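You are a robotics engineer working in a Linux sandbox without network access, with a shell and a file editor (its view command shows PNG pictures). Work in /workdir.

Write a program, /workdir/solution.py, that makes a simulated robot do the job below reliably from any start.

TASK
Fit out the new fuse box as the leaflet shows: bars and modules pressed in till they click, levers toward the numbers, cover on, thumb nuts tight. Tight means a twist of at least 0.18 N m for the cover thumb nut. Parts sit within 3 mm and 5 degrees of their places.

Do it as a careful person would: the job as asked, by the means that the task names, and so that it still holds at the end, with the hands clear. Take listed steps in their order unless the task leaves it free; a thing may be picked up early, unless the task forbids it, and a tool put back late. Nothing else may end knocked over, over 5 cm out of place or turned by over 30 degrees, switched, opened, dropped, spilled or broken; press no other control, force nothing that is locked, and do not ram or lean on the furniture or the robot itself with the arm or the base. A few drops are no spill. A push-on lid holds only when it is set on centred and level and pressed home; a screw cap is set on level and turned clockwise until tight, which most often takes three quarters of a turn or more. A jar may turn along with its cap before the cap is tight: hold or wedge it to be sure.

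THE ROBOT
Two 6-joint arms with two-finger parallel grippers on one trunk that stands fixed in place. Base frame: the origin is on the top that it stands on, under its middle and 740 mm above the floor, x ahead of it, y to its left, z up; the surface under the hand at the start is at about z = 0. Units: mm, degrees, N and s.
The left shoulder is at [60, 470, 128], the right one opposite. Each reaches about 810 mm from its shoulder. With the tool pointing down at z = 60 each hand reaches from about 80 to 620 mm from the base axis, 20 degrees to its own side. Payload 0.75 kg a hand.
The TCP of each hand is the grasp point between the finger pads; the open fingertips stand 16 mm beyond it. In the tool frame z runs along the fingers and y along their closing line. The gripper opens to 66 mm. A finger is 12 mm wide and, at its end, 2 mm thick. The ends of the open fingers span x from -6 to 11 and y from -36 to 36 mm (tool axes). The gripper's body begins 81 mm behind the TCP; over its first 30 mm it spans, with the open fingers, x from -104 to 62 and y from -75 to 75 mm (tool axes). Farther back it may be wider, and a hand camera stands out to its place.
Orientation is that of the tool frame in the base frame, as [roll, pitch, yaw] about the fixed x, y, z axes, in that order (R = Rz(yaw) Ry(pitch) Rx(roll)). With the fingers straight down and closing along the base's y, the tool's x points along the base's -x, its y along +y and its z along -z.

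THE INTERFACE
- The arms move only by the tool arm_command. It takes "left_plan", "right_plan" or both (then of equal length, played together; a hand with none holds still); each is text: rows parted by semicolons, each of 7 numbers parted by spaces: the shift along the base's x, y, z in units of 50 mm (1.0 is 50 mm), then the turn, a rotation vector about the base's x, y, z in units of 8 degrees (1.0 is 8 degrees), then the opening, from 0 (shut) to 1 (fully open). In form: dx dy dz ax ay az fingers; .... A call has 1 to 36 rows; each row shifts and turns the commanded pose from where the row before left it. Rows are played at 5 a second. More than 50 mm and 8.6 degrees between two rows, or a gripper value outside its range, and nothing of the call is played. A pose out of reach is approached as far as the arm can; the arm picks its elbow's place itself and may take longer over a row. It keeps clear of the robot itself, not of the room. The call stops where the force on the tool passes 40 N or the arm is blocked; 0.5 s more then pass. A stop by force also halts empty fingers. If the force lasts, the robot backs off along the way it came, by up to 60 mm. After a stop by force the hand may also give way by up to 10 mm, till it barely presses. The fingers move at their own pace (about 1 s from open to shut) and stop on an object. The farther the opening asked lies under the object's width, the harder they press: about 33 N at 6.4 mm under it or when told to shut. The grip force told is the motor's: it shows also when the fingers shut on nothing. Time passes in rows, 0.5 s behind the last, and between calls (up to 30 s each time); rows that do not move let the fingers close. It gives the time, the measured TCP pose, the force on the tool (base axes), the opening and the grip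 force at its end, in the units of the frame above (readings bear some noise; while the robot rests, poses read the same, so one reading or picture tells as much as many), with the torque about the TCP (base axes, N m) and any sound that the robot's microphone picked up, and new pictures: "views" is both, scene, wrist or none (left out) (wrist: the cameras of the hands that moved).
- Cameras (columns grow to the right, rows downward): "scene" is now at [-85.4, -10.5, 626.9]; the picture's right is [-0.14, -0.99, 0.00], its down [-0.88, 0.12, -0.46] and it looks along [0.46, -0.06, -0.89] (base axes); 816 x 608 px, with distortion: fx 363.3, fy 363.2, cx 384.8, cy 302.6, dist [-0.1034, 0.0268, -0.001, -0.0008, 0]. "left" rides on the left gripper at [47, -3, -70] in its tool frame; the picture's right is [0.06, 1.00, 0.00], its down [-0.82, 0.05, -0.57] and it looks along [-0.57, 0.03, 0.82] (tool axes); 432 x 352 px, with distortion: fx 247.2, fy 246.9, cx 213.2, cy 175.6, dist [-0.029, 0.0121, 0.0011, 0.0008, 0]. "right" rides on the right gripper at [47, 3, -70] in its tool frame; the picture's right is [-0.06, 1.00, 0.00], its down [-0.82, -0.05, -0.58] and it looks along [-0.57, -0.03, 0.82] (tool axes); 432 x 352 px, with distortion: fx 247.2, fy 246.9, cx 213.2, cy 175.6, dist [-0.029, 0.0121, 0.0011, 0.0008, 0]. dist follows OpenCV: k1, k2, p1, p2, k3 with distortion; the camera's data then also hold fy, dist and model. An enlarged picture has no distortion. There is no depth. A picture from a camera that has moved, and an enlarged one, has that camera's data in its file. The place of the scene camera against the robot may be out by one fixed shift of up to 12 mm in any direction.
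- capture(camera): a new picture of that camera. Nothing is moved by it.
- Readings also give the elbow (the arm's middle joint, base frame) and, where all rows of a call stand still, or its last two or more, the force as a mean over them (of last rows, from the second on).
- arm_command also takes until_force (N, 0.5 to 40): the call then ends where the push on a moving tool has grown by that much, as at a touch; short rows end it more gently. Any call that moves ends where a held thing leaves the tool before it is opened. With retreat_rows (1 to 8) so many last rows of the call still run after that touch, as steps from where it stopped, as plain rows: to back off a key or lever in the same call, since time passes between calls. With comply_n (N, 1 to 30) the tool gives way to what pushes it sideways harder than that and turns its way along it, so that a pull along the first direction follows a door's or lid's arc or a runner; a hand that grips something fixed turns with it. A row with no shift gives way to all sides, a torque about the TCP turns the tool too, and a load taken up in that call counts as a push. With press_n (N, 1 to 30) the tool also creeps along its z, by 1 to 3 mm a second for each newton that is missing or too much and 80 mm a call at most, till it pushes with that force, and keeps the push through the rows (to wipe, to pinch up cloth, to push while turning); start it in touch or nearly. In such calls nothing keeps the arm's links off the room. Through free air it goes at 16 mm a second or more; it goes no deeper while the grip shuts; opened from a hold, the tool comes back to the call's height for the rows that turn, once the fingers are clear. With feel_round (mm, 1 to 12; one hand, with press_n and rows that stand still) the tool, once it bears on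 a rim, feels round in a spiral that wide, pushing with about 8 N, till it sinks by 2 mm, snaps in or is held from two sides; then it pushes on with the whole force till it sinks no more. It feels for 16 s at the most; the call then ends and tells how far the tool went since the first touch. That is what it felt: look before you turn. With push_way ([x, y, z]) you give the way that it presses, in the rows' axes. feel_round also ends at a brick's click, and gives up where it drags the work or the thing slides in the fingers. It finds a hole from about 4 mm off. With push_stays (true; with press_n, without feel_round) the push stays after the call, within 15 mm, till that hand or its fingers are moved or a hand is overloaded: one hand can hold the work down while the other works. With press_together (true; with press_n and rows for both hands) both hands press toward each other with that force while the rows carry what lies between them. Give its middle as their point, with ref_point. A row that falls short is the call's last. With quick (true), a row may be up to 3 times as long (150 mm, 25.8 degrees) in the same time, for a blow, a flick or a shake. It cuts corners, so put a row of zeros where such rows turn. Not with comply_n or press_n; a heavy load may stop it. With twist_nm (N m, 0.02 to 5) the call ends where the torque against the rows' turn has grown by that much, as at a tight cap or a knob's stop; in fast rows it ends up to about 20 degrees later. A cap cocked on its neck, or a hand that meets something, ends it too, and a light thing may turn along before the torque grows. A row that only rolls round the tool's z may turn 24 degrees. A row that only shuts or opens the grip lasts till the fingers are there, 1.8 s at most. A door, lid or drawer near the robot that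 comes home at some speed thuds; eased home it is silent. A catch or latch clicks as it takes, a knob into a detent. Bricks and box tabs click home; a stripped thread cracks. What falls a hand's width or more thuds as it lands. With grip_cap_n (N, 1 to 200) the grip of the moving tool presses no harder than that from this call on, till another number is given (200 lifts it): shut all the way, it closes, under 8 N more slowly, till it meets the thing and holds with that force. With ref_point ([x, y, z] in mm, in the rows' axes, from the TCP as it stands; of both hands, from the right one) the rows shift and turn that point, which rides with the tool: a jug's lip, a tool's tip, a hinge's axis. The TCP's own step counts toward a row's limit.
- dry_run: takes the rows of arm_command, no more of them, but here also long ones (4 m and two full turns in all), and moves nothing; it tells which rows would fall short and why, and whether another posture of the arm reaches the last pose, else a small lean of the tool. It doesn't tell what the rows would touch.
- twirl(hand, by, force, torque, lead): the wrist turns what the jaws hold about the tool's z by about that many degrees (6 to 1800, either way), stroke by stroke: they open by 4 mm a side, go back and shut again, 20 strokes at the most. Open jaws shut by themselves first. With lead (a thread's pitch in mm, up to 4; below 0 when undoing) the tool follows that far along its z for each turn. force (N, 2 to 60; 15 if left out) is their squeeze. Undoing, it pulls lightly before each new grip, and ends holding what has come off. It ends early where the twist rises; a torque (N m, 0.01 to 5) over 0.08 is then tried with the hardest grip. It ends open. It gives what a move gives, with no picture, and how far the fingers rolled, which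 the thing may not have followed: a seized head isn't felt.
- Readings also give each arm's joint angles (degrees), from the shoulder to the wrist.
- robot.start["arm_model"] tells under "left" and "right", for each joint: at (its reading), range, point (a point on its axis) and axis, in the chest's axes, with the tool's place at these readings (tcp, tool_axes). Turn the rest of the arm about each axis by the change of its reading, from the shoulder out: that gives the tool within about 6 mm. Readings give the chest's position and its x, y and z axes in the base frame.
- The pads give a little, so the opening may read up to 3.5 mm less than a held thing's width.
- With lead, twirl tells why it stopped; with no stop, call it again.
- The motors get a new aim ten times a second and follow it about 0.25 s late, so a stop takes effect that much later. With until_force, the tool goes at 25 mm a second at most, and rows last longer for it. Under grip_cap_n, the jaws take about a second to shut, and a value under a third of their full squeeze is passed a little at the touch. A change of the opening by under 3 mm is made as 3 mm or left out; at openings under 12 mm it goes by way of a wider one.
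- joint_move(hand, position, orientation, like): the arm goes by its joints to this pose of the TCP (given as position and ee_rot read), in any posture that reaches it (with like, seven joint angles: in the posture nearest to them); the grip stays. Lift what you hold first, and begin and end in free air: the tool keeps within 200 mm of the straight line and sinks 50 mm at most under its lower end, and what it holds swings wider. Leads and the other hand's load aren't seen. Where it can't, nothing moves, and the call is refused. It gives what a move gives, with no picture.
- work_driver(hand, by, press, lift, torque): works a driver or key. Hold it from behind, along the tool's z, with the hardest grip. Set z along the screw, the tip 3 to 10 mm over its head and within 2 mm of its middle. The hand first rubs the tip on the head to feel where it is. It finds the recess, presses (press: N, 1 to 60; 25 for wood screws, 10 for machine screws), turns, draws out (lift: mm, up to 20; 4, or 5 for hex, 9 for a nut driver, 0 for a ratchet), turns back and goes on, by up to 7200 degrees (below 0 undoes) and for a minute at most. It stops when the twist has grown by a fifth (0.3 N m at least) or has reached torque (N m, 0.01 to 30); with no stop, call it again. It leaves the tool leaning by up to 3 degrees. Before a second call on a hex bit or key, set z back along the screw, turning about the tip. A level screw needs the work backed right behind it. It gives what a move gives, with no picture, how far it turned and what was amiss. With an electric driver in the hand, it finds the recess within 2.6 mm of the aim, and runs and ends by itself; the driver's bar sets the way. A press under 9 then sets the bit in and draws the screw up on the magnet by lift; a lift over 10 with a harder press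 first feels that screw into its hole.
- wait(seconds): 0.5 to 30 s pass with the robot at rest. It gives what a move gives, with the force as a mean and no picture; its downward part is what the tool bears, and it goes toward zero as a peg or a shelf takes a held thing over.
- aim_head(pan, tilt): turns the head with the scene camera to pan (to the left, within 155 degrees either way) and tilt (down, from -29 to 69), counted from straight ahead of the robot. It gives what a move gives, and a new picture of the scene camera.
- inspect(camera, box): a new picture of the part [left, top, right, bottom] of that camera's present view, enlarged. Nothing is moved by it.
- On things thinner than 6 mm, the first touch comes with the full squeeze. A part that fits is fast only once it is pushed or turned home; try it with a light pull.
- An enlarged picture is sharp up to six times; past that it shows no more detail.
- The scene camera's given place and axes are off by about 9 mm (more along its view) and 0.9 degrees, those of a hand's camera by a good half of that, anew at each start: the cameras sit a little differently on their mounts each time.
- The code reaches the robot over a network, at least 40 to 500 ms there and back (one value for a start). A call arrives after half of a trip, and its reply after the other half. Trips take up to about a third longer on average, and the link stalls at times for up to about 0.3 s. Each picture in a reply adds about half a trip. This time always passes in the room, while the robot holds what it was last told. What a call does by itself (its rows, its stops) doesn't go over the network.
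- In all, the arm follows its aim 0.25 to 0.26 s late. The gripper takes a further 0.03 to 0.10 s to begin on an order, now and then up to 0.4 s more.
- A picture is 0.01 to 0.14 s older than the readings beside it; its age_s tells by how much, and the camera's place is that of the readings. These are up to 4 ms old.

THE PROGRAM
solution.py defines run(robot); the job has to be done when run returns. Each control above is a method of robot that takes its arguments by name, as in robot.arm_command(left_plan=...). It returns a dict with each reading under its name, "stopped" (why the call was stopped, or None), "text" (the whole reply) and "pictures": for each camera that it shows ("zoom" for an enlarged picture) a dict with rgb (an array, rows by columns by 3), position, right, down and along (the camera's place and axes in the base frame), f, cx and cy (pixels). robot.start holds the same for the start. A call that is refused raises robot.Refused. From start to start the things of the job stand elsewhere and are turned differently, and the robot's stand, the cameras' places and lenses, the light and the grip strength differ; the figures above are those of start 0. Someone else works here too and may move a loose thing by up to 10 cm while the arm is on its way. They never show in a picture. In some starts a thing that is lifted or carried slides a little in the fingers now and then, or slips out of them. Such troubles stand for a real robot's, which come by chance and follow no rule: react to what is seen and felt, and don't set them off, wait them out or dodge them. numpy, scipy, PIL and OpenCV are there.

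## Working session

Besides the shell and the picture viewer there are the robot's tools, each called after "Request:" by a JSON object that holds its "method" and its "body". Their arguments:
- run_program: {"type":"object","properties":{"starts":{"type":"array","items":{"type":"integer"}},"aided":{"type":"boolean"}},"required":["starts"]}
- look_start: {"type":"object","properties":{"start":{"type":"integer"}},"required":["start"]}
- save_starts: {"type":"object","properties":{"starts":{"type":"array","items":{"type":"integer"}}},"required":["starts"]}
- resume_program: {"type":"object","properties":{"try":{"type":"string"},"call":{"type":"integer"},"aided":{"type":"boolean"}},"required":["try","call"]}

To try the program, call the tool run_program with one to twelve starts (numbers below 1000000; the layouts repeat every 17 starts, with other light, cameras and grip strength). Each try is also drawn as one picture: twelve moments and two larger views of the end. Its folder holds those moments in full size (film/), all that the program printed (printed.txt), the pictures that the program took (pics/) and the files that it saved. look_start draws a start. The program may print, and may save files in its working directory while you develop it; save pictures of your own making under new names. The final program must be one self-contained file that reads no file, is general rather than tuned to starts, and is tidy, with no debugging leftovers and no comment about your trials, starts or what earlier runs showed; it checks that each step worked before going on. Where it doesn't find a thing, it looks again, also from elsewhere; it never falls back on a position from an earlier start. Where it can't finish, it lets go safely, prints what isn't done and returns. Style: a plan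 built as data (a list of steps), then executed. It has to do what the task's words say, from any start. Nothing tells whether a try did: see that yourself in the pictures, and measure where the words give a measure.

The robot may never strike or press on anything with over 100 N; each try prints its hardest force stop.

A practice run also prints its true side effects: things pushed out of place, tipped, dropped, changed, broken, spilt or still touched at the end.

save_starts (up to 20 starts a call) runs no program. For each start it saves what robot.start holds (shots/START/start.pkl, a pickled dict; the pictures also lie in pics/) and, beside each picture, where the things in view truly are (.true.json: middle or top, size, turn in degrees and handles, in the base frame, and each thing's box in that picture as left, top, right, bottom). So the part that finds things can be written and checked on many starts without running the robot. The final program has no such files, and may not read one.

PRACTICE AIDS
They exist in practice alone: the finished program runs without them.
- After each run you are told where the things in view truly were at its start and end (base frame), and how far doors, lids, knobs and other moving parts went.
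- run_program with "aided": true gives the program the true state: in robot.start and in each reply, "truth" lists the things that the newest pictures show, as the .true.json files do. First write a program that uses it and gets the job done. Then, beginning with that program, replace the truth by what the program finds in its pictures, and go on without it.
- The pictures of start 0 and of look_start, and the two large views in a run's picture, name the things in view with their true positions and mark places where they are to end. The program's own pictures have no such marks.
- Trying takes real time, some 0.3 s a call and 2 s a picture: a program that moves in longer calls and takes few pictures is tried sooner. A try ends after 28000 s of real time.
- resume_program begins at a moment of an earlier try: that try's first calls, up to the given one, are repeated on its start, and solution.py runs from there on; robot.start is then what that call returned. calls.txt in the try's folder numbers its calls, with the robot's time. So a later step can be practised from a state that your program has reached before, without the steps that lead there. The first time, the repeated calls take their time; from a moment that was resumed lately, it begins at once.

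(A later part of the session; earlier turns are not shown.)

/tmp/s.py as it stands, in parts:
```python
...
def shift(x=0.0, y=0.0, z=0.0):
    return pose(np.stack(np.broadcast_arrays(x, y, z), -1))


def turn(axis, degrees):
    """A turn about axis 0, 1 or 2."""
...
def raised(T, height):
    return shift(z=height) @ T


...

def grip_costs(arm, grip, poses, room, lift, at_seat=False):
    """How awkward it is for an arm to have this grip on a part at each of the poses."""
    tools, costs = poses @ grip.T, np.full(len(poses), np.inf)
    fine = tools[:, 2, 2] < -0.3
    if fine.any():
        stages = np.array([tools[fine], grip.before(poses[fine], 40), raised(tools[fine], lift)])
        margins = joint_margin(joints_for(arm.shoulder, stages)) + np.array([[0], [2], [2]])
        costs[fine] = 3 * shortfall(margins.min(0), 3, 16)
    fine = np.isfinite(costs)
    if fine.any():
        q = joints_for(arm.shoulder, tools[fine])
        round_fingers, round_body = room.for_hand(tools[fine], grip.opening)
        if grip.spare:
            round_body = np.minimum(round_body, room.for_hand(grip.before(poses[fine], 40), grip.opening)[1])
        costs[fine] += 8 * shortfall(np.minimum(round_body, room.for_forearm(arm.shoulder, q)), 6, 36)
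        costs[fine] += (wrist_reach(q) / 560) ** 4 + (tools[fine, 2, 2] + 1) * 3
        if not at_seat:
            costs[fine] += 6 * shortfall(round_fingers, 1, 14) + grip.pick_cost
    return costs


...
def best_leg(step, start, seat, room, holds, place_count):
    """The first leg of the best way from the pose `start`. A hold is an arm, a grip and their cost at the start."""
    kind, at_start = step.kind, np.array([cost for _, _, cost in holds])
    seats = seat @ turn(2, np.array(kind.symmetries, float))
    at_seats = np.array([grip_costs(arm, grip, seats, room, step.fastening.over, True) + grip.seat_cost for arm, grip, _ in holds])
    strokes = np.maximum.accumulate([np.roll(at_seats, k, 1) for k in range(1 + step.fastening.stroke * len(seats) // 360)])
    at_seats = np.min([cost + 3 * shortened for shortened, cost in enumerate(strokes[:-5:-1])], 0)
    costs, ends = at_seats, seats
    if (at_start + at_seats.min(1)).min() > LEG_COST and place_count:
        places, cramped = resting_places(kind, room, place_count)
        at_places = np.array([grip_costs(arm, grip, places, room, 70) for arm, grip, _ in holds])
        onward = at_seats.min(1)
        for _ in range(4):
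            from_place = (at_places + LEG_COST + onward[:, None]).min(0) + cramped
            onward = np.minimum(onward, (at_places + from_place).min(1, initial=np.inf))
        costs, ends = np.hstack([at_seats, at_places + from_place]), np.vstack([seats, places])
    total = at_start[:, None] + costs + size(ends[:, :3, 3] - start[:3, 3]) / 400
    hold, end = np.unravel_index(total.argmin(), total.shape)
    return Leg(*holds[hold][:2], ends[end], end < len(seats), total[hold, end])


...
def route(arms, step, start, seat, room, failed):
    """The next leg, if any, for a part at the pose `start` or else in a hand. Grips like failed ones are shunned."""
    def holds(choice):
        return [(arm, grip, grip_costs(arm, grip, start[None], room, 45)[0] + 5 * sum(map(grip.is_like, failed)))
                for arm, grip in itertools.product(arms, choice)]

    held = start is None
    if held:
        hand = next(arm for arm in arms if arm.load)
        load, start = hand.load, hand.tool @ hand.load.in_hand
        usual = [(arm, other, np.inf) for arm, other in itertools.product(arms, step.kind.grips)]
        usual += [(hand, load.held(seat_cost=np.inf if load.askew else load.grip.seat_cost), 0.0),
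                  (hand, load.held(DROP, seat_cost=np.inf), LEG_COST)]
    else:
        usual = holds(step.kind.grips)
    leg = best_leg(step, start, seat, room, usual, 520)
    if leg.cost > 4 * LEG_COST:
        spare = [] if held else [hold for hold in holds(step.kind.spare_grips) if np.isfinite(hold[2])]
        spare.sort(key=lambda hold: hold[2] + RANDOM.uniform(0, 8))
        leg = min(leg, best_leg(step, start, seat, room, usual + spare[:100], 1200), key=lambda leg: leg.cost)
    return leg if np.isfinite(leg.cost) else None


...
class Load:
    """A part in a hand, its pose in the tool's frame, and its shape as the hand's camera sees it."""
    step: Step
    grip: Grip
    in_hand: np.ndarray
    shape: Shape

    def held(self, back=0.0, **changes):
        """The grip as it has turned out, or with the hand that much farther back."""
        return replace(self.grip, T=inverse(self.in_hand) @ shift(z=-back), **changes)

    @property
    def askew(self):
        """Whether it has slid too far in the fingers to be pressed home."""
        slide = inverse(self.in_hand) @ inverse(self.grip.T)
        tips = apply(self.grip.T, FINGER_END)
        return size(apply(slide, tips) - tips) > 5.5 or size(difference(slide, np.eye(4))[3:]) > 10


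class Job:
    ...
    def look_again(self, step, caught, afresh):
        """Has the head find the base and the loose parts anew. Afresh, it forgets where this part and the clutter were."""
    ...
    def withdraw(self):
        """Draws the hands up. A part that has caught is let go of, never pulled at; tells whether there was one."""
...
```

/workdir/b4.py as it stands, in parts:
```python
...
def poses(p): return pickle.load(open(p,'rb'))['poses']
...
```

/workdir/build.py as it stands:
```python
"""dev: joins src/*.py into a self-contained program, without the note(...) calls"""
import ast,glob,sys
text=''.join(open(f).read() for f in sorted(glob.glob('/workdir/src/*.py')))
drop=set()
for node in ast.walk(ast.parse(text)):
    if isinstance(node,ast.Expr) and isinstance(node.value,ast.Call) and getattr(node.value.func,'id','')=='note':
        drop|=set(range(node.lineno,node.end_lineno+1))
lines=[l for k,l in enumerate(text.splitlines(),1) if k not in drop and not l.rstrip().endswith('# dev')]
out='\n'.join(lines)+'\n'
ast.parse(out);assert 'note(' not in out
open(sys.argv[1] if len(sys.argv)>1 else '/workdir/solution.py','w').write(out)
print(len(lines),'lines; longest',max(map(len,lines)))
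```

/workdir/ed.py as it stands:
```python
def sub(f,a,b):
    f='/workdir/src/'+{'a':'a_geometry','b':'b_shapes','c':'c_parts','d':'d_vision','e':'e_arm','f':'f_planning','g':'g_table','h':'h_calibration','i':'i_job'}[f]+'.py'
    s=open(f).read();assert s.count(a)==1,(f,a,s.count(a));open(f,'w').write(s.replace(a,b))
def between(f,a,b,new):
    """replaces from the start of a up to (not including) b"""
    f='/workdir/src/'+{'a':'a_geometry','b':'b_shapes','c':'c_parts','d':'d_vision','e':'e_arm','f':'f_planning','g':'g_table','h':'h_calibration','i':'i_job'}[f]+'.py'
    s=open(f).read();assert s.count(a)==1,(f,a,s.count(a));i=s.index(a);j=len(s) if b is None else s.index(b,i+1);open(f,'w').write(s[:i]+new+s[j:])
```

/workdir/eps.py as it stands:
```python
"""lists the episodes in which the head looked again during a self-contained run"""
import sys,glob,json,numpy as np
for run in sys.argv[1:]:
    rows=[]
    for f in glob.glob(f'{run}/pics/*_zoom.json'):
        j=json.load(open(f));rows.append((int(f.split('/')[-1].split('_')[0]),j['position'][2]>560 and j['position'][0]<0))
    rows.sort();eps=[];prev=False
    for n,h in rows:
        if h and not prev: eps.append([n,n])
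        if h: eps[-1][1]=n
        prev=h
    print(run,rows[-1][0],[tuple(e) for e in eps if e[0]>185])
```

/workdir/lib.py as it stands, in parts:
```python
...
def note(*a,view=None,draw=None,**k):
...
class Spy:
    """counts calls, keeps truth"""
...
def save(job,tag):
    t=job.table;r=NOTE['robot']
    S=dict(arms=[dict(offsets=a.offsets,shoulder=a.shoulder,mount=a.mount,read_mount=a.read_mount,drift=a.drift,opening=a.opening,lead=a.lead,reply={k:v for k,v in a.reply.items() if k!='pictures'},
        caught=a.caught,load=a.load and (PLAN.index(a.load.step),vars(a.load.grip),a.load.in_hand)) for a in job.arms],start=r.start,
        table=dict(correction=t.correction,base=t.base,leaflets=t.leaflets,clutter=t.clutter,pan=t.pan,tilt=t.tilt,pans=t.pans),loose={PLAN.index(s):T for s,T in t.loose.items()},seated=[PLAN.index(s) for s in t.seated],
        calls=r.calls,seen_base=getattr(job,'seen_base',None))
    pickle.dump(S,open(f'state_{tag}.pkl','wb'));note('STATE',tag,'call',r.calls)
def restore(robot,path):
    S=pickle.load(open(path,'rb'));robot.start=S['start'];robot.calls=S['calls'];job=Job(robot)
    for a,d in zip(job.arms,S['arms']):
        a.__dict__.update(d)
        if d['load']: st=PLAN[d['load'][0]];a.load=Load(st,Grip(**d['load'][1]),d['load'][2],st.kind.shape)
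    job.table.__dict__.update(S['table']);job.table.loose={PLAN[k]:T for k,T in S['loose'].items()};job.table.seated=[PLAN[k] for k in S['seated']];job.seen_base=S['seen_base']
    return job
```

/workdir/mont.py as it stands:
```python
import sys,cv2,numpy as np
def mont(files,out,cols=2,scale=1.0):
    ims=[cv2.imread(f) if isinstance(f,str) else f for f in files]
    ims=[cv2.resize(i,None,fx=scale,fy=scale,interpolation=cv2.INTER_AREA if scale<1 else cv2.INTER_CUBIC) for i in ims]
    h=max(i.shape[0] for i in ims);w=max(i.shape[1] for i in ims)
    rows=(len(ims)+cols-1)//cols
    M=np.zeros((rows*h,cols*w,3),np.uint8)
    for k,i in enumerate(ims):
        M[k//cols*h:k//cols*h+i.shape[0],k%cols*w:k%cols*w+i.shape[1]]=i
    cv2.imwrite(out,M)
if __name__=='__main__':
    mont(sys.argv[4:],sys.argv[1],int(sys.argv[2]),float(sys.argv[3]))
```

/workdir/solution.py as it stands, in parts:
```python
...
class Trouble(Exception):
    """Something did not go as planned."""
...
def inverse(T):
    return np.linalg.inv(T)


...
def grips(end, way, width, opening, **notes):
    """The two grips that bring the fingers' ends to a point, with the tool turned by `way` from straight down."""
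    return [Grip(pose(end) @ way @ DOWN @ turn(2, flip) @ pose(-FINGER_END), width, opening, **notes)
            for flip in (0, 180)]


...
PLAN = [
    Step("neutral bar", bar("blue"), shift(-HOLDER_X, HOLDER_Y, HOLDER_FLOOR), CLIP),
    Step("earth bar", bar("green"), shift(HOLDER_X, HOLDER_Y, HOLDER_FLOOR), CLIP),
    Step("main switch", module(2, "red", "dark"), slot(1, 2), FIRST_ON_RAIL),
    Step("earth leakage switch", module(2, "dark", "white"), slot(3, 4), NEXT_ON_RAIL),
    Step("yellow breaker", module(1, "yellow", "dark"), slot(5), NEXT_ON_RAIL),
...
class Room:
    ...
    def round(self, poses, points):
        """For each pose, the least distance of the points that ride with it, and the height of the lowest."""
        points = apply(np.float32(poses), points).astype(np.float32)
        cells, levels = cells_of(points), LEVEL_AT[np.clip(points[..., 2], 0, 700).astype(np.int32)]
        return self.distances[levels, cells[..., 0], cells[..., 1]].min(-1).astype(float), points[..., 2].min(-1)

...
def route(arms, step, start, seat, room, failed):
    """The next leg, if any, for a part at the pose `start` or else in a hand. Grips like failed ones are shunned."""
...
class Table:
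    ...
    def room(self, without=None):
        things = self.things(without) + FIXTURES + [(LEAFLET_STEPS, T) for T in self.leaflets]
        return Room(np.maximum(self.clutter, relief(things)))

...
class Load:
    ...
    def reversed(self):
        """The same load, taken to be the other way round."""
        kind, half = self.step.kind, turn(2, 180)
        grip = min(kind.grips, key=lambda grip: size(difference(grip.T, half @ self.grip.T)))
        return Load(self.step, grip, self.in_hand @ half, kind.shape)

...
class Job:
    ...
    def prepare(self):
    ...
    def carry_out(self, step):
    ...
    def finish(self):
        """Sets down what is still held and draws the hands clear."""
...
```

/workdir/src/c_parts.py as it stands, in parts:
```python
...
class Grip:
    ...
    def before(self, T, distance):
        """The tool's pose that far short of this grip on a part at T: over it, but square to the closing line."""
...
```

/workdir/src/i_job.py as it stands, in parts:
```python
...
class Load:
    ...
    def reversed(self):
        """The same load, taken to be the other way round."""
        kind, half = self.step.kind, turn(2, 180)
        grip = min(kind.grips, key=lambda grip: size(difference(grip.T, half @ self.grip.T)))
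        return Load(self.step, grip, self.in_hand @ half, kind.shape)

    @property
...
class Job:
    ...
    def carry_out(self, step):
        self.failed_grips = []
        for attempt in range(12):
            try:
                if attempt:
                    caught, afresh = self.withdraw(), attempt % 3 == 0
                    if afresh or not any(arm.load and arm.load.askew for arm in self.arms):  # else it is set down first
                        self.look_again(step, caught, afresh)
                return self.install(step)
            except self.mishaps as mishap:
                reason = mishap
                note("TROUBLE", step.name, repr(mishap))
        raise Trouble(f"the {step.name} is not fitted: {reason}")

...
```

View /workdir/view/a.png

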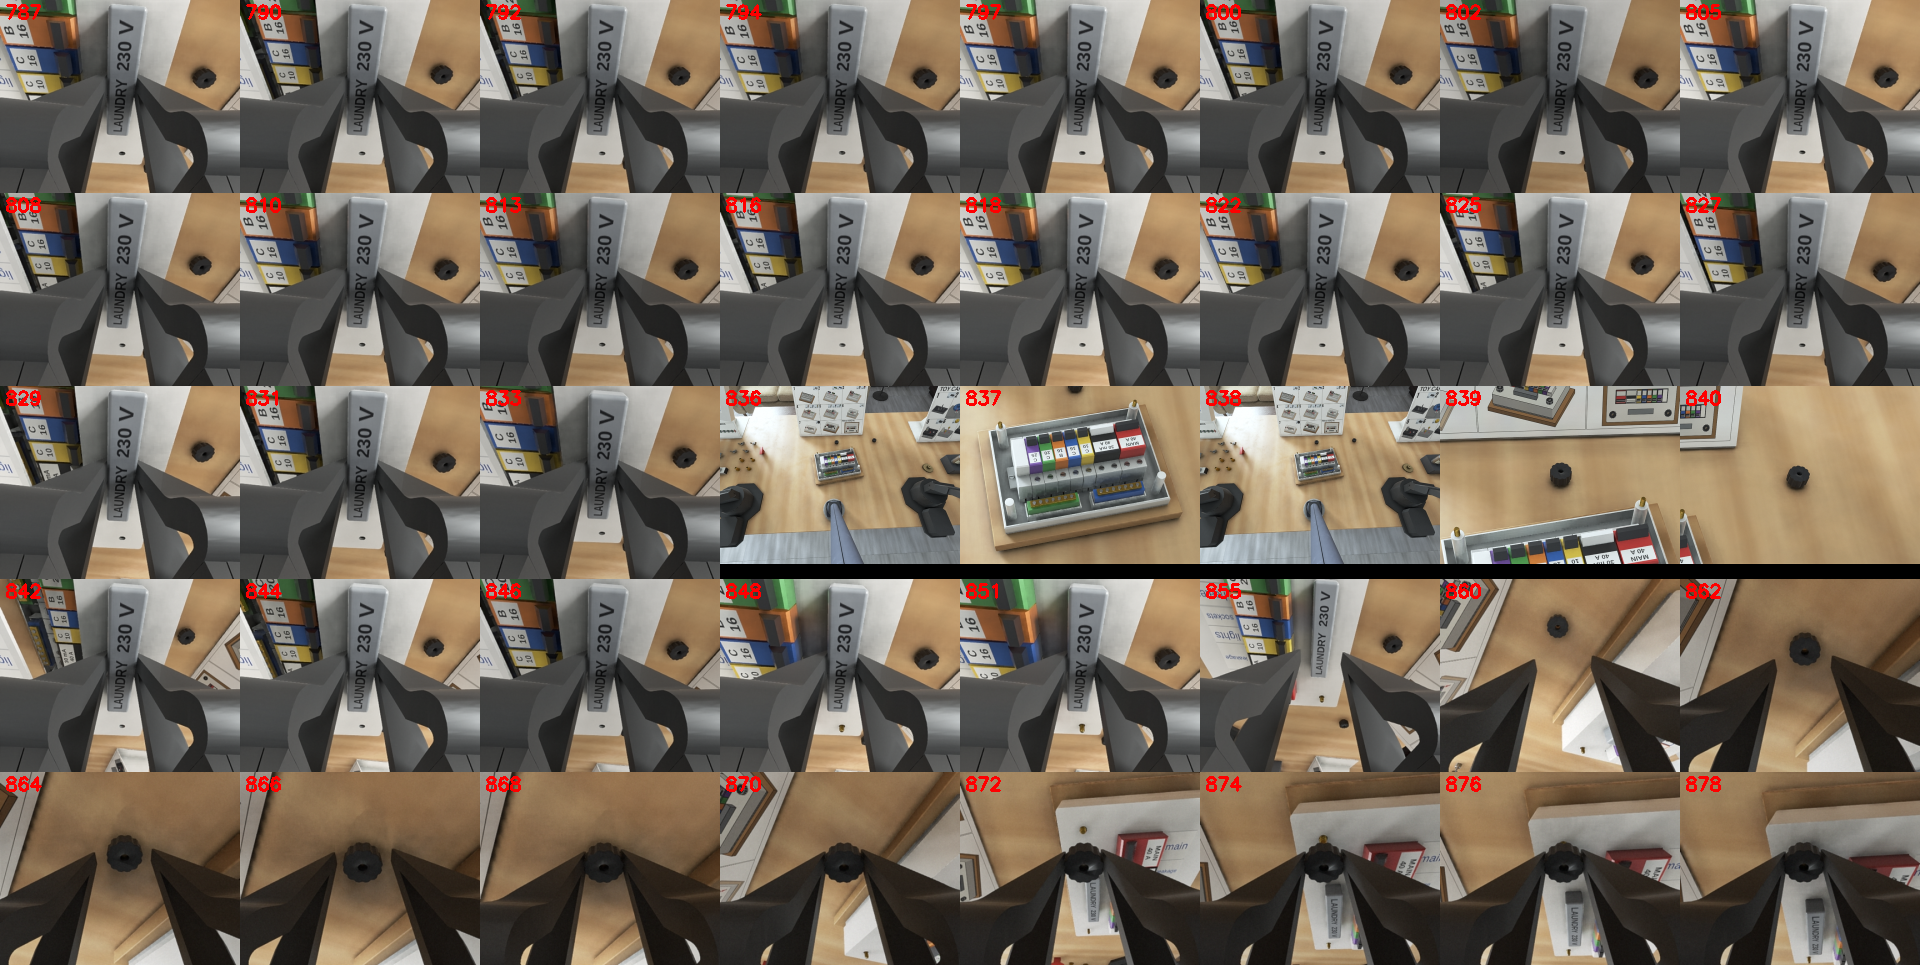

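```bash
cd /workdir && python - <<'E'
from ed import sub
sub('f','''def grip_costs(arm, grip, poses, room, lift, at_seat=False):
    """How awkward it is for an arm to have this grip on a part at each of the poses."""''','''def grip_costs(arm, grip, poses, room, lift, at_seat=False, aside=0.0):
    """How awkward it is for an arm to have this grip on a part at each of the poses, and lifted and aside of them."""''')
sub('f','''        stages = np.array([tools[fine], grip.before(poses[fine], 40), raised(tools[fine], lift)])
''','''        lifted = raised(poses[fine] @ shift(aside) @ grip.T, lift)
        stages = np.array([tools[fine], grip.before(poses[fine], 40), lifted])
''')
sub('f','''    kind, at_start = step.kind, np.array([cost for _, _, cost in holds])
    seats = seat @ turn(2, np.array(kind.symmetries, float))
    at_seats = np.array([grip_costs(arm, grip, seats, room, step.fastening.over, True) + grip.seat_cost
                         for arm, grip, _ in holds])
    swept = range(1 + step.fastening.stroke * len(seats) // 360)
''','''    kind, way, at_start = step.kind, step.fastening, np.array([cost for _, _, cost in holds])
    seats = seat @ turn(2, np.array(kind.symmetries, float))
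    at_seats = np.array([grip_costs(arm, grip, seats, room, way.over, True, 1.5 * way.beside) + grip.seat_cost
                         for arm, grip, _ in holds])
    swept = range(1 + way.stroke * len(seats) // 360)
''')
sub('f','''(hand, load.held(seat_cost=np.inf if load.askew else load.grip.seat_cost), 0.0),''','''(hand, load.held(seat_cost=np.inf if load.askew else load.grip.seat_cost + 4 * load.failures), 0.0),''')
sub('i','''    in_hand: np.ndarray
    shape: Shape
''','''    in_hand: np.ndarray
    shape: Shape
    failures: int = 0  # each one makes it likelier to be set down and taken anew
''')
sub('i','''        return Load(self.step, grip, self.in_hand @ half, kind.shape)
''','''        return replace(self, grip=grip, in_hand=self.in_hand @ half, shape=kind.shape)
''')
sub('i','''                    caught, afresh = self.withdraw(), attempt % 3 == 0
                    if afresh or not any(arm.load and arm.load.askew for arm in self.arms):  # else it is set down first
                        self.look_again(step, caught, afresh)
''','''                    caught, afresh = self.withdraw(), attempt % 3 == 0
                    loads = [arm.load for arm in self.arms if arm.load]
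                    for load in loads:
                        load.failures += 1
                    if afresh or not any(load.askew for load in loads):  # else it is set down first
                        self.look_again(step, caught, afresh)
''')
E
grep -n "symmetries" src/c_parts.py; grep -n "Load(" src/*.py lib.py; python build.py /tmp/s.py; ls runs/048_start153/*.pkl | grep state; grep STATE runs/048_start153/log.txt; cat dev_cover.py | head -30
```

```text
184:    symmetries: tuple = (0,)
278:        off = min(difference(T, self.seat @ turn(2, np.array(self.kind.symmetries, float))), key=size)
src/i_job.py:190:        arm.load, arm.caught = Load(step, grip, moved(inverse(grip.T), off * (1, 0, 1, 0, 1, 0)), shape), False
lib.py:82:        if d['load']: st=PLAN[d['load'][0]];a.load=Load(st,Grip(**d['load'][1]),d['load'][2],st.kind.shape)
2342 lines; longest 120
runs/048_start153/state_0.pkl
runs/048_start153/state_1.pkl
runs/048_start153/state_10.pkl
runs/048_start153/state_11.pkl
runs/048_start153/state_12.pkl
runs/048_start153/state_2.pkl
runs/048_start153/state_3.pkl
runs/048_start153/state_4.pkl
runs/048_start153/state_5.pkl
runs/048_start153/state_6.pkl
runs/048_start153/state_7.pkl
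runs/048_start153/state_8.pkl
runs/048_start153/state_9.pkl
runs/048_start153/state_prep.pkl
51 c120 t158 STATE prep call 120
118 c209 t264 STATE 0 call 209
190 c304 t390 STATE 1 call 304
260 c388 t482 STATE 2 call 388
322 c456 t559 STATE 3 call 456
358 c492 t595 STATE 4 call 492
397 c529 t631 STATE 5 call 529
433 c564 t669 STATE 6 call 564
469 c599 t704 STATE 7 call 599
511 c639 t744 STATE 8 call 639
567 c705 t823 STATE 9 call 705
650 c775 t898 STATE 10 call 775
748 c907 t1173 STATE 11 call 907
855 c1059 t1480 STATE 12 call 1059
import sys; sys.path.insert(0,'/workdir')
from lib import *
import traceback
STATE='/workdir/runs/048_start153/state_9.pkl'
def run(robot):
    robot=Spy(robot);reply=robot.start
    job=restore(robot,STATE)
    for a in job.arms: a.reply=reply
    rng=np.random.default_rng(3)
    try:
        st=PLAN[10];arm,seat,g=job.fetch(st);job.seen_base=job.table.base;job.approach(arm,seat)
        for k in range(24):
            b=rng.uniform((-1.2,-2,-0.6),(1.4,-0.6,0.6))
            ok=job.lower(arm,shift(b[0],b[1])@turn(2,b[2])@seat)
            note('RESULT',k,b,bool(ok), bool(ok and job.lay_on(arm,seat)))
            job.lift_off(arm)
        t=robot.truth();note('TRUTH',t['base'][:2,3])
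    except Exception: note('FAILED',traceback.format_exc());print(traceback.format_exc()[-300:])
```

```bash
cd /workdir && cat > dev_inj.py <<'E'
import sys; sys.path.insert(0,'/workdir')
from lib import *
import traceback
FIRST={}
real=Job.approach
def approach(self,arm,seat):
    n=arm.load.step.name
    if n=='blue breaker' and FIRST.setdefault(n,arm.load) is arm.load: raise Trouble('injected')
    return real(self,arm,seat)
Job.approach=approach
def run(robot):
    robot=Spy(robot);t0=time.time()
    try:
        job=Job(robot);job.prepare();save(job,'prep')
        for k,st in enumerate(PLAN):
            job.carry_out(st);save(job,str(k))
        job.finish();print('DONE cpu %.0f real %.0f'%(time.process_time(),time.time()-t0))
    except Exception: note('FAILED',traceback.format_exc());print(traceback.format_exc()[-120:])
E
cp dev_inj.py solution.py
```

```text
(no output)
```

Request:
{"method": "run_program", "body": {"starts": [164], "aided": true}}

```text
start 164: the program ran to its end; ended at 1714 s after 1132 calls; force stops 0; side effects: none; picture: runs/054_start164/film.png
truly, at the start (base frame, mm): fuse box base middle [263.0, -1.0, 42.0], turned 83.0 degrees; fuse box cover middle [299.0, 276.0, 31.0], turned 174.0 degrees; neutral terminal bar middle [494.0, 257.0, 7.0], turned -70.0 degrees; earth terminal bar middle [596.0, 271.0, 7.0], turned 160.0 degrees; main switch middle [387.0, -296.0, 18.0], turned -111.0 degrees; earth leakage switch middle [543.0, -351.0, 18.0], turned -50.0 degrees; circuit breaker middle [271.0, -323.0, 37.0], turned -100.0 degrees; circuit breaker middle [168.0, -221.0, 37.0], turned -102.0 degrees; circuit breaker middle [372.0, -461.0, 37.0], turned -117.0 degrees; circuit breaker middle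 [332.0, -177.0, 37.0], turned -84.0 degrees; circuit breaker middle [134.0, -360.0, 37.0], turned -113.0 degrees; blank module middle [236.0, -454.0, 9.0], turned 49.0 degrees; cover thumb nut middle [446.0, 44.0, 9.0], turned 120.0 degrees; cover thumb nut middle [432.0, -196.0, 9.0], turned -113.0 degrees; fuse box leaflet middle [596.0, -18.0, 133.0], turned -90.0 degrees; line cleat middle [370.0, 425.0, 13.0], turned -84.0 degrees
truly, at the end (base frame, mm): fuse box base middle [263.0, -1.0, 42.0], turned 83.0 degrees; fuse box cover middle [263.0, -1.0, 62.0], turned 83.0 degrees; neutral terminal bar middle [197.0, -40.0, 48.0], turned -97.0 degrees; earth terminal bar middle [207.0, 52.0, 48.0], turned -97.0 degrees; main switch middle [254.0, -73.0, 61.0], turned 83.0 degrees; earth leakage switch middle [259.0, -37.0, 61.0], turned 83.0 degrees; circuit breaker middle [261.0, -10.0, 62.0], turned 83.0 degrees; circuit breaker middle [264.0, 8.0, 61.0], turned 83.0 degrees; circuit breaker middle [266.0, 25.0, 61.0], turned 83.0 degrees; circuit breaker middle [268.0, 44.0, 61.0], turned 83.0 degrees; circuit breaker middle [270.0, 62.0, 61.0], turned 83.0 degrees; blank module middle [272.0, 80.0, 57.0], turned 83.0 degrees; cover thumb nut middle [334.0, 89.0, 83.0], turned -59.0 degrees; cover thumb nut middle [311.0, -105.0, 84.0], turned -97.0 degrees; wing nut middle [380.0, 525.0, 11.0], turned -98.0 degrees; wing nut middle [380.0, 600.0, 11.0], turned -78.0 degrees
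DONE cpu 184 real 2105
```

```bash
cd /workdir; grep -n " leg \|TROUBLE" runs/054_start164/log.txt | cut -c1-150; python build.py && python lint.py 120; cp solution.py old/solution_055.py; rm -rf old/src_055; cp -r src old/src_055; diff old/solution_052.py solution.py
```

```text
52:52 c119 t166 leg neutral bar left 15 29.67 False False [475.6 358.7   7. ] [0. 1. 0.]
66:66 c141 t199 leg neutral bar left 37 17.21 False False [108.4 132.2   0. ] [0. 0. 1.]
80:80 c164 t229 leg neutral bar left 0 1.47 True False [195.4 -44.   35.5] [0. 0. 1.]
112:112 c195 t267 leg earth bar left 9 35.86 False False [550.8 300.4   7. ] [0. 1. 0.]
121:121 c204 t280 TROUBLE earth bar Trouble('the fingers are not at it')
138:138 c231 t285 leg earth bar left 37 16.23 False False [524.6 353.8   0. ] [0. 0. 1.]
152:152 c255 t335 leg earth bar left 1 2.05 True False [207.6  47.3  35.5] [0. 0. 1.]
187:187 c289 t377 leg main switch right 14 24.21 False False [ 372.7 -279.4    0. ] [0. 0. 1.]
201:201 c312 t414 leg main switch right 0 2.66 True False [253.1 -77.8  23.3] [0. 0. 1.]
242:242 c353 t461 leg earth leakage switch right 15 22.31 False False [ 397.7 -337.8    0. ] [0. 0. 1.]
256:256 c375 t491 leg earth leakage switch right 0 3.02 True False [258.  -41.7  23.3] [0. 0. 1.]
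294:294 c412 t535 leg yellow breaker right 0 2.97 True False [261.4 -14.9  23.3] [0. 0. 1.]
326:326 c443 t577 leg blue breaker right 1 4.07 True False [263.7   3.   23.3] [0. 0. 1.]
337:337 c455 t590 TROUBLE blue breaker Trouble('injected')
338:338 c457 t593 TROUBLE blue breaker Trouble('the right arm was stopped (stopped in row 6 (right hand): the held thing left the tool; the commanded 
351:351 c476 t598 leg blue breaker right ('spare', 44) 41.58 False False [ 345.7 -304.7    8.6] [1. 0. 0.]
365:365 c499 t640 leg blue breaker right 10 16.28 False False [ 353.7 -317.8    0. ] [0. 0. 1.]
379:379 c522 t672 leg blue breaker right 0 3.19 True False [263.7   3.   23.3] [0. 0. 1.]
417:417 c560 t715 leg orange breaker right 0 3.79 True False [266.   20.6  23.3] [0. 0. 1.]
452:452 c593 t759 leg green breaker right 1 14.64 False False [ 99.3 -55.7   0. ] [0. 0. 1.]
466:466 c615 t787 leg green breaker left 1 1.83 True False [268.5  38.3  23.3] [0. 0. 1.]
501:501 c650 t834 leg purple breaker right 9 17.42 False False [ 77.6 175.4   0. ] [0. 0. 1.]
512:512 c664 t858 TROUBLE purple breaker Trouble('the right arm was stopped (stopped in row 8 (right hand): the held thing left the tool; the commande
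522:522 c678 t865 leg purple breaker right 15 22.63 False False [116.3 147.2   0. ] [0. 0. 1.]
536:536 c701 t908 leg purple breaker left 0 2.55 True False [271.2  55.1  23.3] [0. 0. 1.]
571:571 c737 t958 leg blank module right 15 19.44 False False [110.8 162.1   0. ] [0. 0. 1.]
585:585 c760 t992 leg blank module left 0 2.48 True False [273.7  73.1  23.3] [0. 0. 1.]
620:620 c795 t1042 leg cover left 1 1.72 True False [262.9  -7.2  30.2] [0. 0. 1.]
686:686 c851 t1110 leg first thumb nut right 40 1.21 True False [ 308.2 -113.2   74.2] [0. 0. 1.]
781:781 c984 t1400 leg second thumb nut left 50 4.10 True False [335.   81.6  74.2] [0. 0. 1.]
2342 lines; longest 120
unused def run 2331
unused def click_in 2180
unused def lay_on 2193
unused def screw_on 2206
1403,1404c1403,1404
< def grip_costs(arm, grip, poses, room, lift, at_seat=False):
<     """How awkward it is for an arm to have this grip on a part at each of the poses."""
---
> def grip_costs(arm, grip, poses, room, lift, at_seat=False, aside=0.0):
>     """How awkward it is for an arm to have this grip on a part at each of the poses, and lifted and aside of them."""
1408c1408,1409
<         stages = np.array([tools[fine], grip.before(poses[fine], 40), raised(tools[fine], lift)])
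---
>         lifted = raised(poses[fine] @ shift(aside) @ grip.T, lift)
>         stages = np.array([tools[fine], grip.before(poses[fine], 40), lifted])
1438c1439
<     kind, at_start = step.kind, np.array([cost for _, _, cost in holds])
---
>     kind, way, at_start = step.kind, step.fastening, np.array([cost for _, _, cost in holds])
1440c1441
<     at_seats = np.array([grip_costs(arm, grip, seats, room, step.fastening.over, True) + grip.seat_cost
---
>     at_seats = np.array([grip_costs(arm, grip, seats, room, way.over, True, 1.5 * way.beside) + grip.seat_cost
1442c1443
<     swept = range(1 + step.fastening.stroke * len(seats) // 360)
---
>     swept = range(1 + way.stroke * len(seats) // 360)
1476c1477
<         usual += [(hand, load.held(seat_cost=np.inf if load.askew else load.grip.seat_cost), 0.0),
---
>         usual += [(hand, load.held(seat_cost=np.inf if load.askew else load.grip.seat_cost + 4 * load.failures), 0.0),
1866a1868
>     failures: int = 0  # each one makes it likelier to be set down and taken anew
1876c1878
<         return Load(self.step, grip, self.in_hand @ half, kind.shape)
---
>         return replace(self, grip=grip, in_hand=self.in_hand @ half, shape=kind.shape)
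2308c2310,2313
<                     if afresh or not any(arm.load and arm.load.askew for arm in self.arms):  # else it is set down first
---
>                     loads = [arm.load for arm in self.arms if arm.load]
>                     for load in loads:
>                         load.failures += 1
>                     if afresh or not any(load.askew for load in loads):  # else it is set down first
```

```bash
cd /workdir && timeout 300 python - <<'E'
from lib import *
class R:
    Refused=Exception
for k in (4,9,10):
    r=R();job=restore(r,f'/workdir/runs/054_start164/state_{k}.pkl');st=PLAN[k+1];t=job.table;seat=t.base@st.seat
    leg=route(job.arms,st,t.loose[st],seat,t.room(st),[]);arm=leg.arm;del t.loose[st]
    for f in (0,2,3,4,6,11):
        arm.load=Load(st,leg.grip,inverse(leg.grip.T),st.kind.shape,f)
        l=route(job.arms,st,None,seat,t.room(st),[]);print(st.name,f,l.final,round(l.cost,1),l.to[:3,3])
r=R();job=restore(r,'/workdir/runs/054_start164/state_8.pkl');st=PLAN[9];g=st.kind.grips[0]
print(Load(st,g,inverse(g.T),st.kind.shape,2).reversed().failures)
E
cmp solution.py old/solution_055.py
```

```text
blue breaker 0 True 3.6 [263.7    3.03  23.3 ]
blue breaker 2 True 11.6 [263.7    3.03  23.3 ]
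blue breaker 3 False 14.4 [104.93  83.07   0.  ]
blue breaker 4 False 14.4 [96.35 74.9   0.  ]
blue breaker 6 False 14.6 [104.02  87.05   0.  ]
blue breaker 11 False 14.6 [125.57  76.66   0.  ]
cover 0 True 1.2 [262.94  -7.24  30.2 ]
cover 2 True 9.2 [262.94  -7.24  30.2 ]
cover 3 True 13.2 [262.94  -7.24  30.2 ]
cover 4 False 13.6 [275.49 266.4    0.  ]
cover 6 False 13.7 [298.78 285.     0.  ]
cover 11 False 13.8 [310.07 294.65   0.  ]
first thumb nut 0 True 1.8 [ 308.17 -113.19   74.2 ]
first thumb nut 2 True 9.8 [ 308.17 -113.19   74.2 ]
first thumb nut 3 False 13.5 [ 286.22 -520.86    0.  ]
first thumb nut 4 False 13.5 [ 280.95 -511.46    0.  ]
first thumb nut 6 False 13.5 [ 299.98 -470.77    0.  ]
first thumb nut 11 False 13.5 [ 303.93 -514.47    0.  ]
2
```

Request:
{"method": "run_program", "body": {"starts": [167,168,169,170,171]}}

```text
start 167: the program ran to its end; ended at 1526 s after 1007 calls; force stops 0; side effects: none; picture: runs/055_start167/film.png
truly, at the start (base frame, mm): fuse box base middle [263.0, -30.0, 42.0], turned -88.0 degrees; fuse box cover middle [225.0, 258.0, 31.0], turned -84.0 degrees; neutral terminal bar middle [399.0, 320.0, 7.0], turned 138.0 degrees; earth terminal bar middle [405.0, 167.0, 7.0], turned 98.0 degrees; main switch middle [515.0, -284.0, 18.0], turned 0.0 degrees; earth leakage switch middle [399.0, -468.0, 18.0], turned 1.0 degrees; circuit breaker middle [164.0, -336.0, 37.0], turned -74.0 degrees; circuit breaker middle [214.0, -209.0, 37.0], turned -69.0 degrees; circuit breaker middle [244.0, -435.0, 37.0], turned -68.0 degrees; circuit breaker middle [289.0, -325.0, 37.0], turned -108.0 degrees; circuit breaker middle [266.0, -375.0, 37.0], turned -90.0 degrees; blank module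 middle [422.0, -308.0, 9.0], turned -175.0 degrees; cover thumb nut middle [439.0, 4.0, 9.0], turned 30.0 degrees; cover thumb nut middle [365.0, 246.0, 9.0], turned 90.0 degrees; fuse box leaflet middle [589.0, -5.0, 133.0], turned -90.0 degrees; stripped gear middle [220.0, -560.0, 10.0], turned -90.0 degrees
truly, at the end (base frame, mm): fuse box base middle [262.0, -31.0, 42.0], turned -88.0 degrees; fuse box cover middle [262.0, -31.0, 62.0], turned -88.0 degrees; neutral terminal bar middle [322.0, 18.0, 48.0], turned -88.0 degrees; earth terminal bar middle [325.0, -74.0, 48.0], turned 92.0 degrees; main switch middle [259.0, 41.0, 61.0], turned -87.0 degrees; earth leakage switch middle [261.0, 5.0, 61.0], turned -87.0 degrees; circuit breaker middle [262.0, -22.0, 61.0], turned -87.0 degrees; circuit breaker middle [263.0, -40.0, 61.0], turned -87.0 degrees; circuit breaker middle [263.0, -58.0, 61.0], turned -87.0 degrees; circuit breaker middle [264.0, -76.0, 61.0], turned -87.0 degrees; circuit breaker middle [265.0, -94.0, 61.0], turned -87.0 degrees; blank module middle [265.0, -112.0, 57.0], turned -87.0 degrees; cover thumb nut middle [198.0, 65.0, 83.0], turned -107.0 degrees; cover thumb nut middle [206.0, -131.0, 83.0], turned 150.0 degrees; wing nut middle [380.0, 525.0, 11.0], turned -98.0 degrees; wing nut middle [440.0, 570.0, 11.0], turned -70.0 degrees

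start 168: the program ran to its end; ended at 1510 s after 955 calls; force stops 0; side effects: none; picture: runs/055_start168/film.png
truly, at the start (base frame, mm): fuse box base middle [201.0, -41.0, 42.0], turned 73.0 degrees; fuse box cover middle [133.0, 258.0, 31.0], turned -6.0 degrees; neutral terminal bar middle [597.0, 275.0, 7.0], turned 40.0 degrees; earth terminal bar middle [395.0, 253.0, 7.0], turned 38.0 degrees; main switch middle [525.0, -375.0, 18.0], turned -86.0 degrees; earth leakage switch middle [416.0, -233.0, 18.0], turned 78.0 degrees; circuit breaker middle [267.0, -326.0, 37.0], turned -110.0 degrees; circuit breaker middle [282.0, -232.0, 37.0], turned -86.0 degrees; circuit breaker middle [280.0, -421.0, 37.0], turned -100.0 degrees; circuit breaker middle [299.0, -275.0, 37.0], turned -85.0 degrees; circuit breaker middle [369.0, -363.0, 37.0], turned -115.0 degrees; blank module middle [100.0, -273.0, 9.0], turned -164.0 degrees; cover thumb nut middle [397.0, -66.0, 9.0], turned -91.0 degrees; cover thumb nut middle [396.0, -9.0, 9.0], turned -170.0 degrees; stripped gear middle [220.0, -560.0, 10.0], turned -90.0 degrees; fuse box leaflet middle [587.0, -2.0, 133.0], turned -91.0 degrees
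truly, at the end (base frame, mm): fuse box base middle [202.0, -41.0, 42.0], turned 73.0 degrees; fuse box cover middle [202.0, -41.0, 62.0], turned 73.0 degrees; earth terminal bar middle [157.0, 21.0, 48.0], turned 73.0 degrees; main switch middle [181.0, -111.0, 61.0], turned 73.0 degrees; earth leakage switch middle [191.0, -76.0, 61.0], turned 73.0 degrees; circuit breaker middle [199.0, -50.0, 61.0], turned 73.0 degrees; circuit breaker middle [205.0, -33.0, 61.0], turned 73.0 degrees; circuit breaker middle [210.0, -16.0, 61.0], turned 73.0 degrees; circuit breaker middle [215.0, 1.0, 61.0], turned 72.0 degrees; circuit breaker middle [220.0, 18.0, 61.0], turned 72.0 degrees; blank module middle [226.0, 35.0, 57.0], turned 72.0 degrees; cover thumb nut middle [230.0, -153.0, 83.0], turned 84.0 degrees; cover thumb nut middle [288.0, 35.0, 83.0], turned 9.0 degrees; wing nut middle [380.0, 525.0, 11.0], turned -98.0 degrees; wing nut middle [440.0, 570.0, 11.0], turned -70.0 degrees; wing nut middle [380.0, 600.0, 11.0], turned -78.0 degrees

start 169: the program ran to its end; ended at 1615 s after 954 calls; force stops 0; side effects: none; picture: runs/055_start169/film.png
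truly, at the start (base frame, mm): fuse box base middle [286.0, -107.0, 42.0], turned -89.0 degrees; fuse box cover middle [256.0, 198.0, 31.0], turned -117.0 degrees; neutral terminal bar middle [453.0, 271.0, 7.0], turned -29.0 degrees; earth terminal bar middle [431.0, 192.0, 7.0], turned -112.0 degrees; main switch middle [354.0, -551.0, 18.0], turned -109.0 degrees; earth leakage switch middle [546.0, -467.0, 18.0], turned 18.0 degrees; circuit breaker middle [233.0, -371.0, 37.0], turned -87.0 degrees; circuit breaker middle [193.0, -286.0, 37.0], turned -86.0 degrees; circuit breaker middle [218.0, -486.0, 37.0], turned -93.0 degrees; circuit breaker middle [317.0, -317.0, 37.0], turned -82.0 degrees; circuit breaker middle [214.0, -436.0, 37.0], turned -100.0 degrees; blank module middle [351.0, -413.0, 9.0], turned 13.0 degrees; cover thumb nut middle [436.0, 32.0, 9.0], turned -167.0 degrees; cover thumb nut middle [419.0, -328.0, 9.0], turned 142.0 degrees; stripped gear middle [220.0, -610.0, 10.0], turned -90.0 degrees; fuse box leaflet middle [571.0, -63.0, 133.0], turned -90.0 degrees
truly, at the end (base frame, mm): fuse box base middle [286.0, -107.0, 42.0], turned -90.0 degrees; fuse box cover middle [287.0, -107.0, 62.0], turned -89.0 degrees; neutral terminal bar middle [347.0, -61.0, 48.0], turned -90.0 degrees; main switch middle [286.0, -35.0, 61.0], turned -90.0 degrees; earth leakage switch middle [286.0, -71.0, 61.0], turned -90.0 degrees; circuit breaker middle [286.0, -98.0, 61.0], turned -90.0 degrees; circuit breaker middle [286.0, -117.0, 61.0], turned -90.0 degrees; circuit breaker middle [286.0, -135.0, 61.0], turned -90.0 degrees; circuit breaker middle [287.0, -153.0, 61.0], turned -90.0 degrees; circuit breaker middle [287.0, -171.0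, 61.0], turned -90.0 degrees; blank module middle [287.0, -189.0, 58.0], turned -90.0 degrees; cover thumb nut middle [225.0, -10.0, 84.0], turned -42.0 degrees; cover thumb nut middle [227.0, -206.0, 83.0], turned -25.0 degrees; wing nut middle [380.0, 550.0, 11.0], turned -78.0 degrees; wing nut middle [440.0, 520.0, 11.0], turned -70.0 degrees; wing nut middle [380.0, 475.0, 11.0], turned -98.0 degrees

start 170: the program ran to its end; ended at 1542 s after 945 calls; force stops 0; side effects: none; picture: runs/055_start170/film.png
truly, at the start (base frame, mm): fuse box base middle [234.0, -80.0, 42.0], turned -91.0 degrees; fuse box cover middle [150.0, 215.0, 31.0], turned -86.0 degrees; neutral terminal bar middle [395.0, -48.0, 7.0], turned 124.0 degrees; earth terminal bar middle [473.0, 334.0, 7.0], turned 86.0 degrees; main switch middle [304.0, -294.0, 18.0], turned 148.0 degrees; earth leakage switch middle [391.0, -489.0, 18.0], turned 101.0 degrees; circuit breaker middle [97.0, -312.0, 37.0], turned -114.0 degrees; circuit breaker middle [200.0, -252.0, 37.0], turned -87.0 degrees; circuit breaker middle [236.0, -506.0, 37.0], turned -88.0 degrees; circuit breaker middle [197.0, -334.0, 37.0], turned -69.0 degrees; circuit breaker middle [297.0, -389.0, 37.0], turned -91.0 degrees; blank module middle [450.0, -374.0, 9.0], turned 148.0 degrees; cover thumb nut middle [350.0, 102.0, 9.0], turned 132.0 degrees; cover thumb nut middle [393.0, -138.0, 9.0], turned 147.0 degrees; fuse box leaflet middle [539.0, -55.0, 133.0], turned -90.0 degrees; line cleat middle [320.0, 375.0, 13.0], turned -84.0 degrees
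truly, at the end (base frame, mm): fuse box base middle [234.0, -80.0, 42.0], turned -91.0 degrees; fuse box cover middle [235.0, -80.0, 62.0], turned -91.0 degrees; neutral terminal bar middle [296.0, -35.0, 48.0], turned 89.0 degrees; main switch middle [235.0, -8.0, 61.0], turned -91.0 degrees; earth leakage switch middle [235.0, -44.0, 61.0], turned -91.0 degrees; circuit breaker middle [234.0, -71.0, 61.0], turned -91.0 degrees; circuit breaker middle [234.0, -89.0, 61.0], turned -91.0 degrees; circuit breaker middle [234.0, -107.0, 62.0], turned -90.0 degrees; circuit breaker middle [234.0, -125.0, 61.0], turned -90.0 degrees; circuit breaker middle [234.0, -144.0, 62.0], turned -90.0 degrees; blank module middle [234.0, -162.0, 58.0], turned -90.0 degrees; cover thumb nut middle [175.0, 19.0, 83.0], turned -26.0 degrees; cover thumb nut middle [173.0, -177.0, 83.0], turned 64.0 degrees; wing nut middle [390.0, 520.0, 11.0], turned -70.0 degrees; pulley bracket leaflet middle [539.0, 750.0, 133.0], turned -90.0 degrees; wing nut middle [330.0, 550.0, 11.0], turned -78.0 degrees

start 171: the program ran to its end; ended at 1493 s after 1060 calls; force stops 0; side effects: none; picture: runs/055_start171/film.png
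truly, at the start (base frame, mm): fuse box base middle [285.0, -239.0, 42.0], turned -87.0 degrees; fuse box cover middle [171.0, 57.0, 31.0], turned -80.0 degrees; neutral terminal bar middle [390.0, 12.0, 7.0], turned 21.0 degrees; earth terminal bar middle [411.0, 165.0, 7.0], turned 23.0 degrees; main switch middle [550.0, -630.0, 18.0], turned -101.0 degrees; earth leakage switch middle [369.0, -541.0, 37.0], turned -91.0 degrees; circuit breaker middle [263.0, -518.0, 37.0], turned -105.0 degrees; circuit breaker middle [273.0, -428.0, 37.0], turned -77.0 degrees; circuit breaker middle [353.0, -664.0, 37.0], turned -109.0 degrees; circuit breaker middle [265.0, -475.0, 37.0], turned -90.0 degrees; circuit breaker middle [190.0, -605.0, 37.0], turned -64.0 degrees; blank module middle [422.0, -347.0, 9.0], turned 5.0 degrees; cover thumb nut middle [353.0, -433.0, 9.0], turned -174.0 degrees; cover thumb nut middle [427.0, -468.0, 9.0], turned -31.0 degrees; wing nut middle [380.0, 400.0, 11.0], turned -78.0 degrees; wing nut middle [440.0, 370.0, 11.0], turned -70.0 degrees
truly, at the end (base frame, mm): fuse box base middle [285.0, -239.0, 42.0], turned -88.0 degrees; fuse box cover middle [286.0, -239.0, 62.0], turned -87.0 degrees; earth terminal bar middle [349.0, -283.0, 48.0], turned 93.0 degrees; main switch middle [282.0, -168.0, 61.0], turned -88.0 degrees; earth leakage switch middle [284.0, -204.0, 61.0], turned -88.0 degrees; circuit breaker middle [285.0, -231.0, 61.0], turned -88.0 degrees; circuit breaker middle [286.0, -248.0, 62.0], turned -88.0 degrees; circuit breaker middle [287.0, -267.0, 61.0], turned -88.0 degrees; circuit breaker middle [287.0, -284.0, 61.0], turned -88.0 degrees; circuit breaker middle [288.0, -302.0, 61.0], turned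 -88.0 degrees; blank module middle [289.0, -320.0, 57.0], turned -88.0 degrees; cover thumb nut middle [221.0, -144.0, 83.0], turned 77.0 degrees; cover thumb nut middle [230.0, -340.0, 83.0], turned -98.0 degrees; pulley bracket leaflet middle [589.0, 600.0, 133.0], turned -90.0 degrees; keeper bar middle [350.0, 600.0, 18.0], turned -90.0 degrees; wooden bar rest middle [350.0, 600.0, 7.0], turned -90.0 degrees
```

```bash
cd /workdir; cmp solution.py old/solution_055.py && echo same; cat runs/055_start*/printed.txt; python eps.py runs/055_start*
```

```text
same
runs/055_start167 1065 []
runs/055_start168 1012 []
runs/055_start169 1012 []
runs/055_start170 1001 [(327, 349)]
runs/055_start171 1118 [(331, 353), (708, 716), (821, 832)]
```

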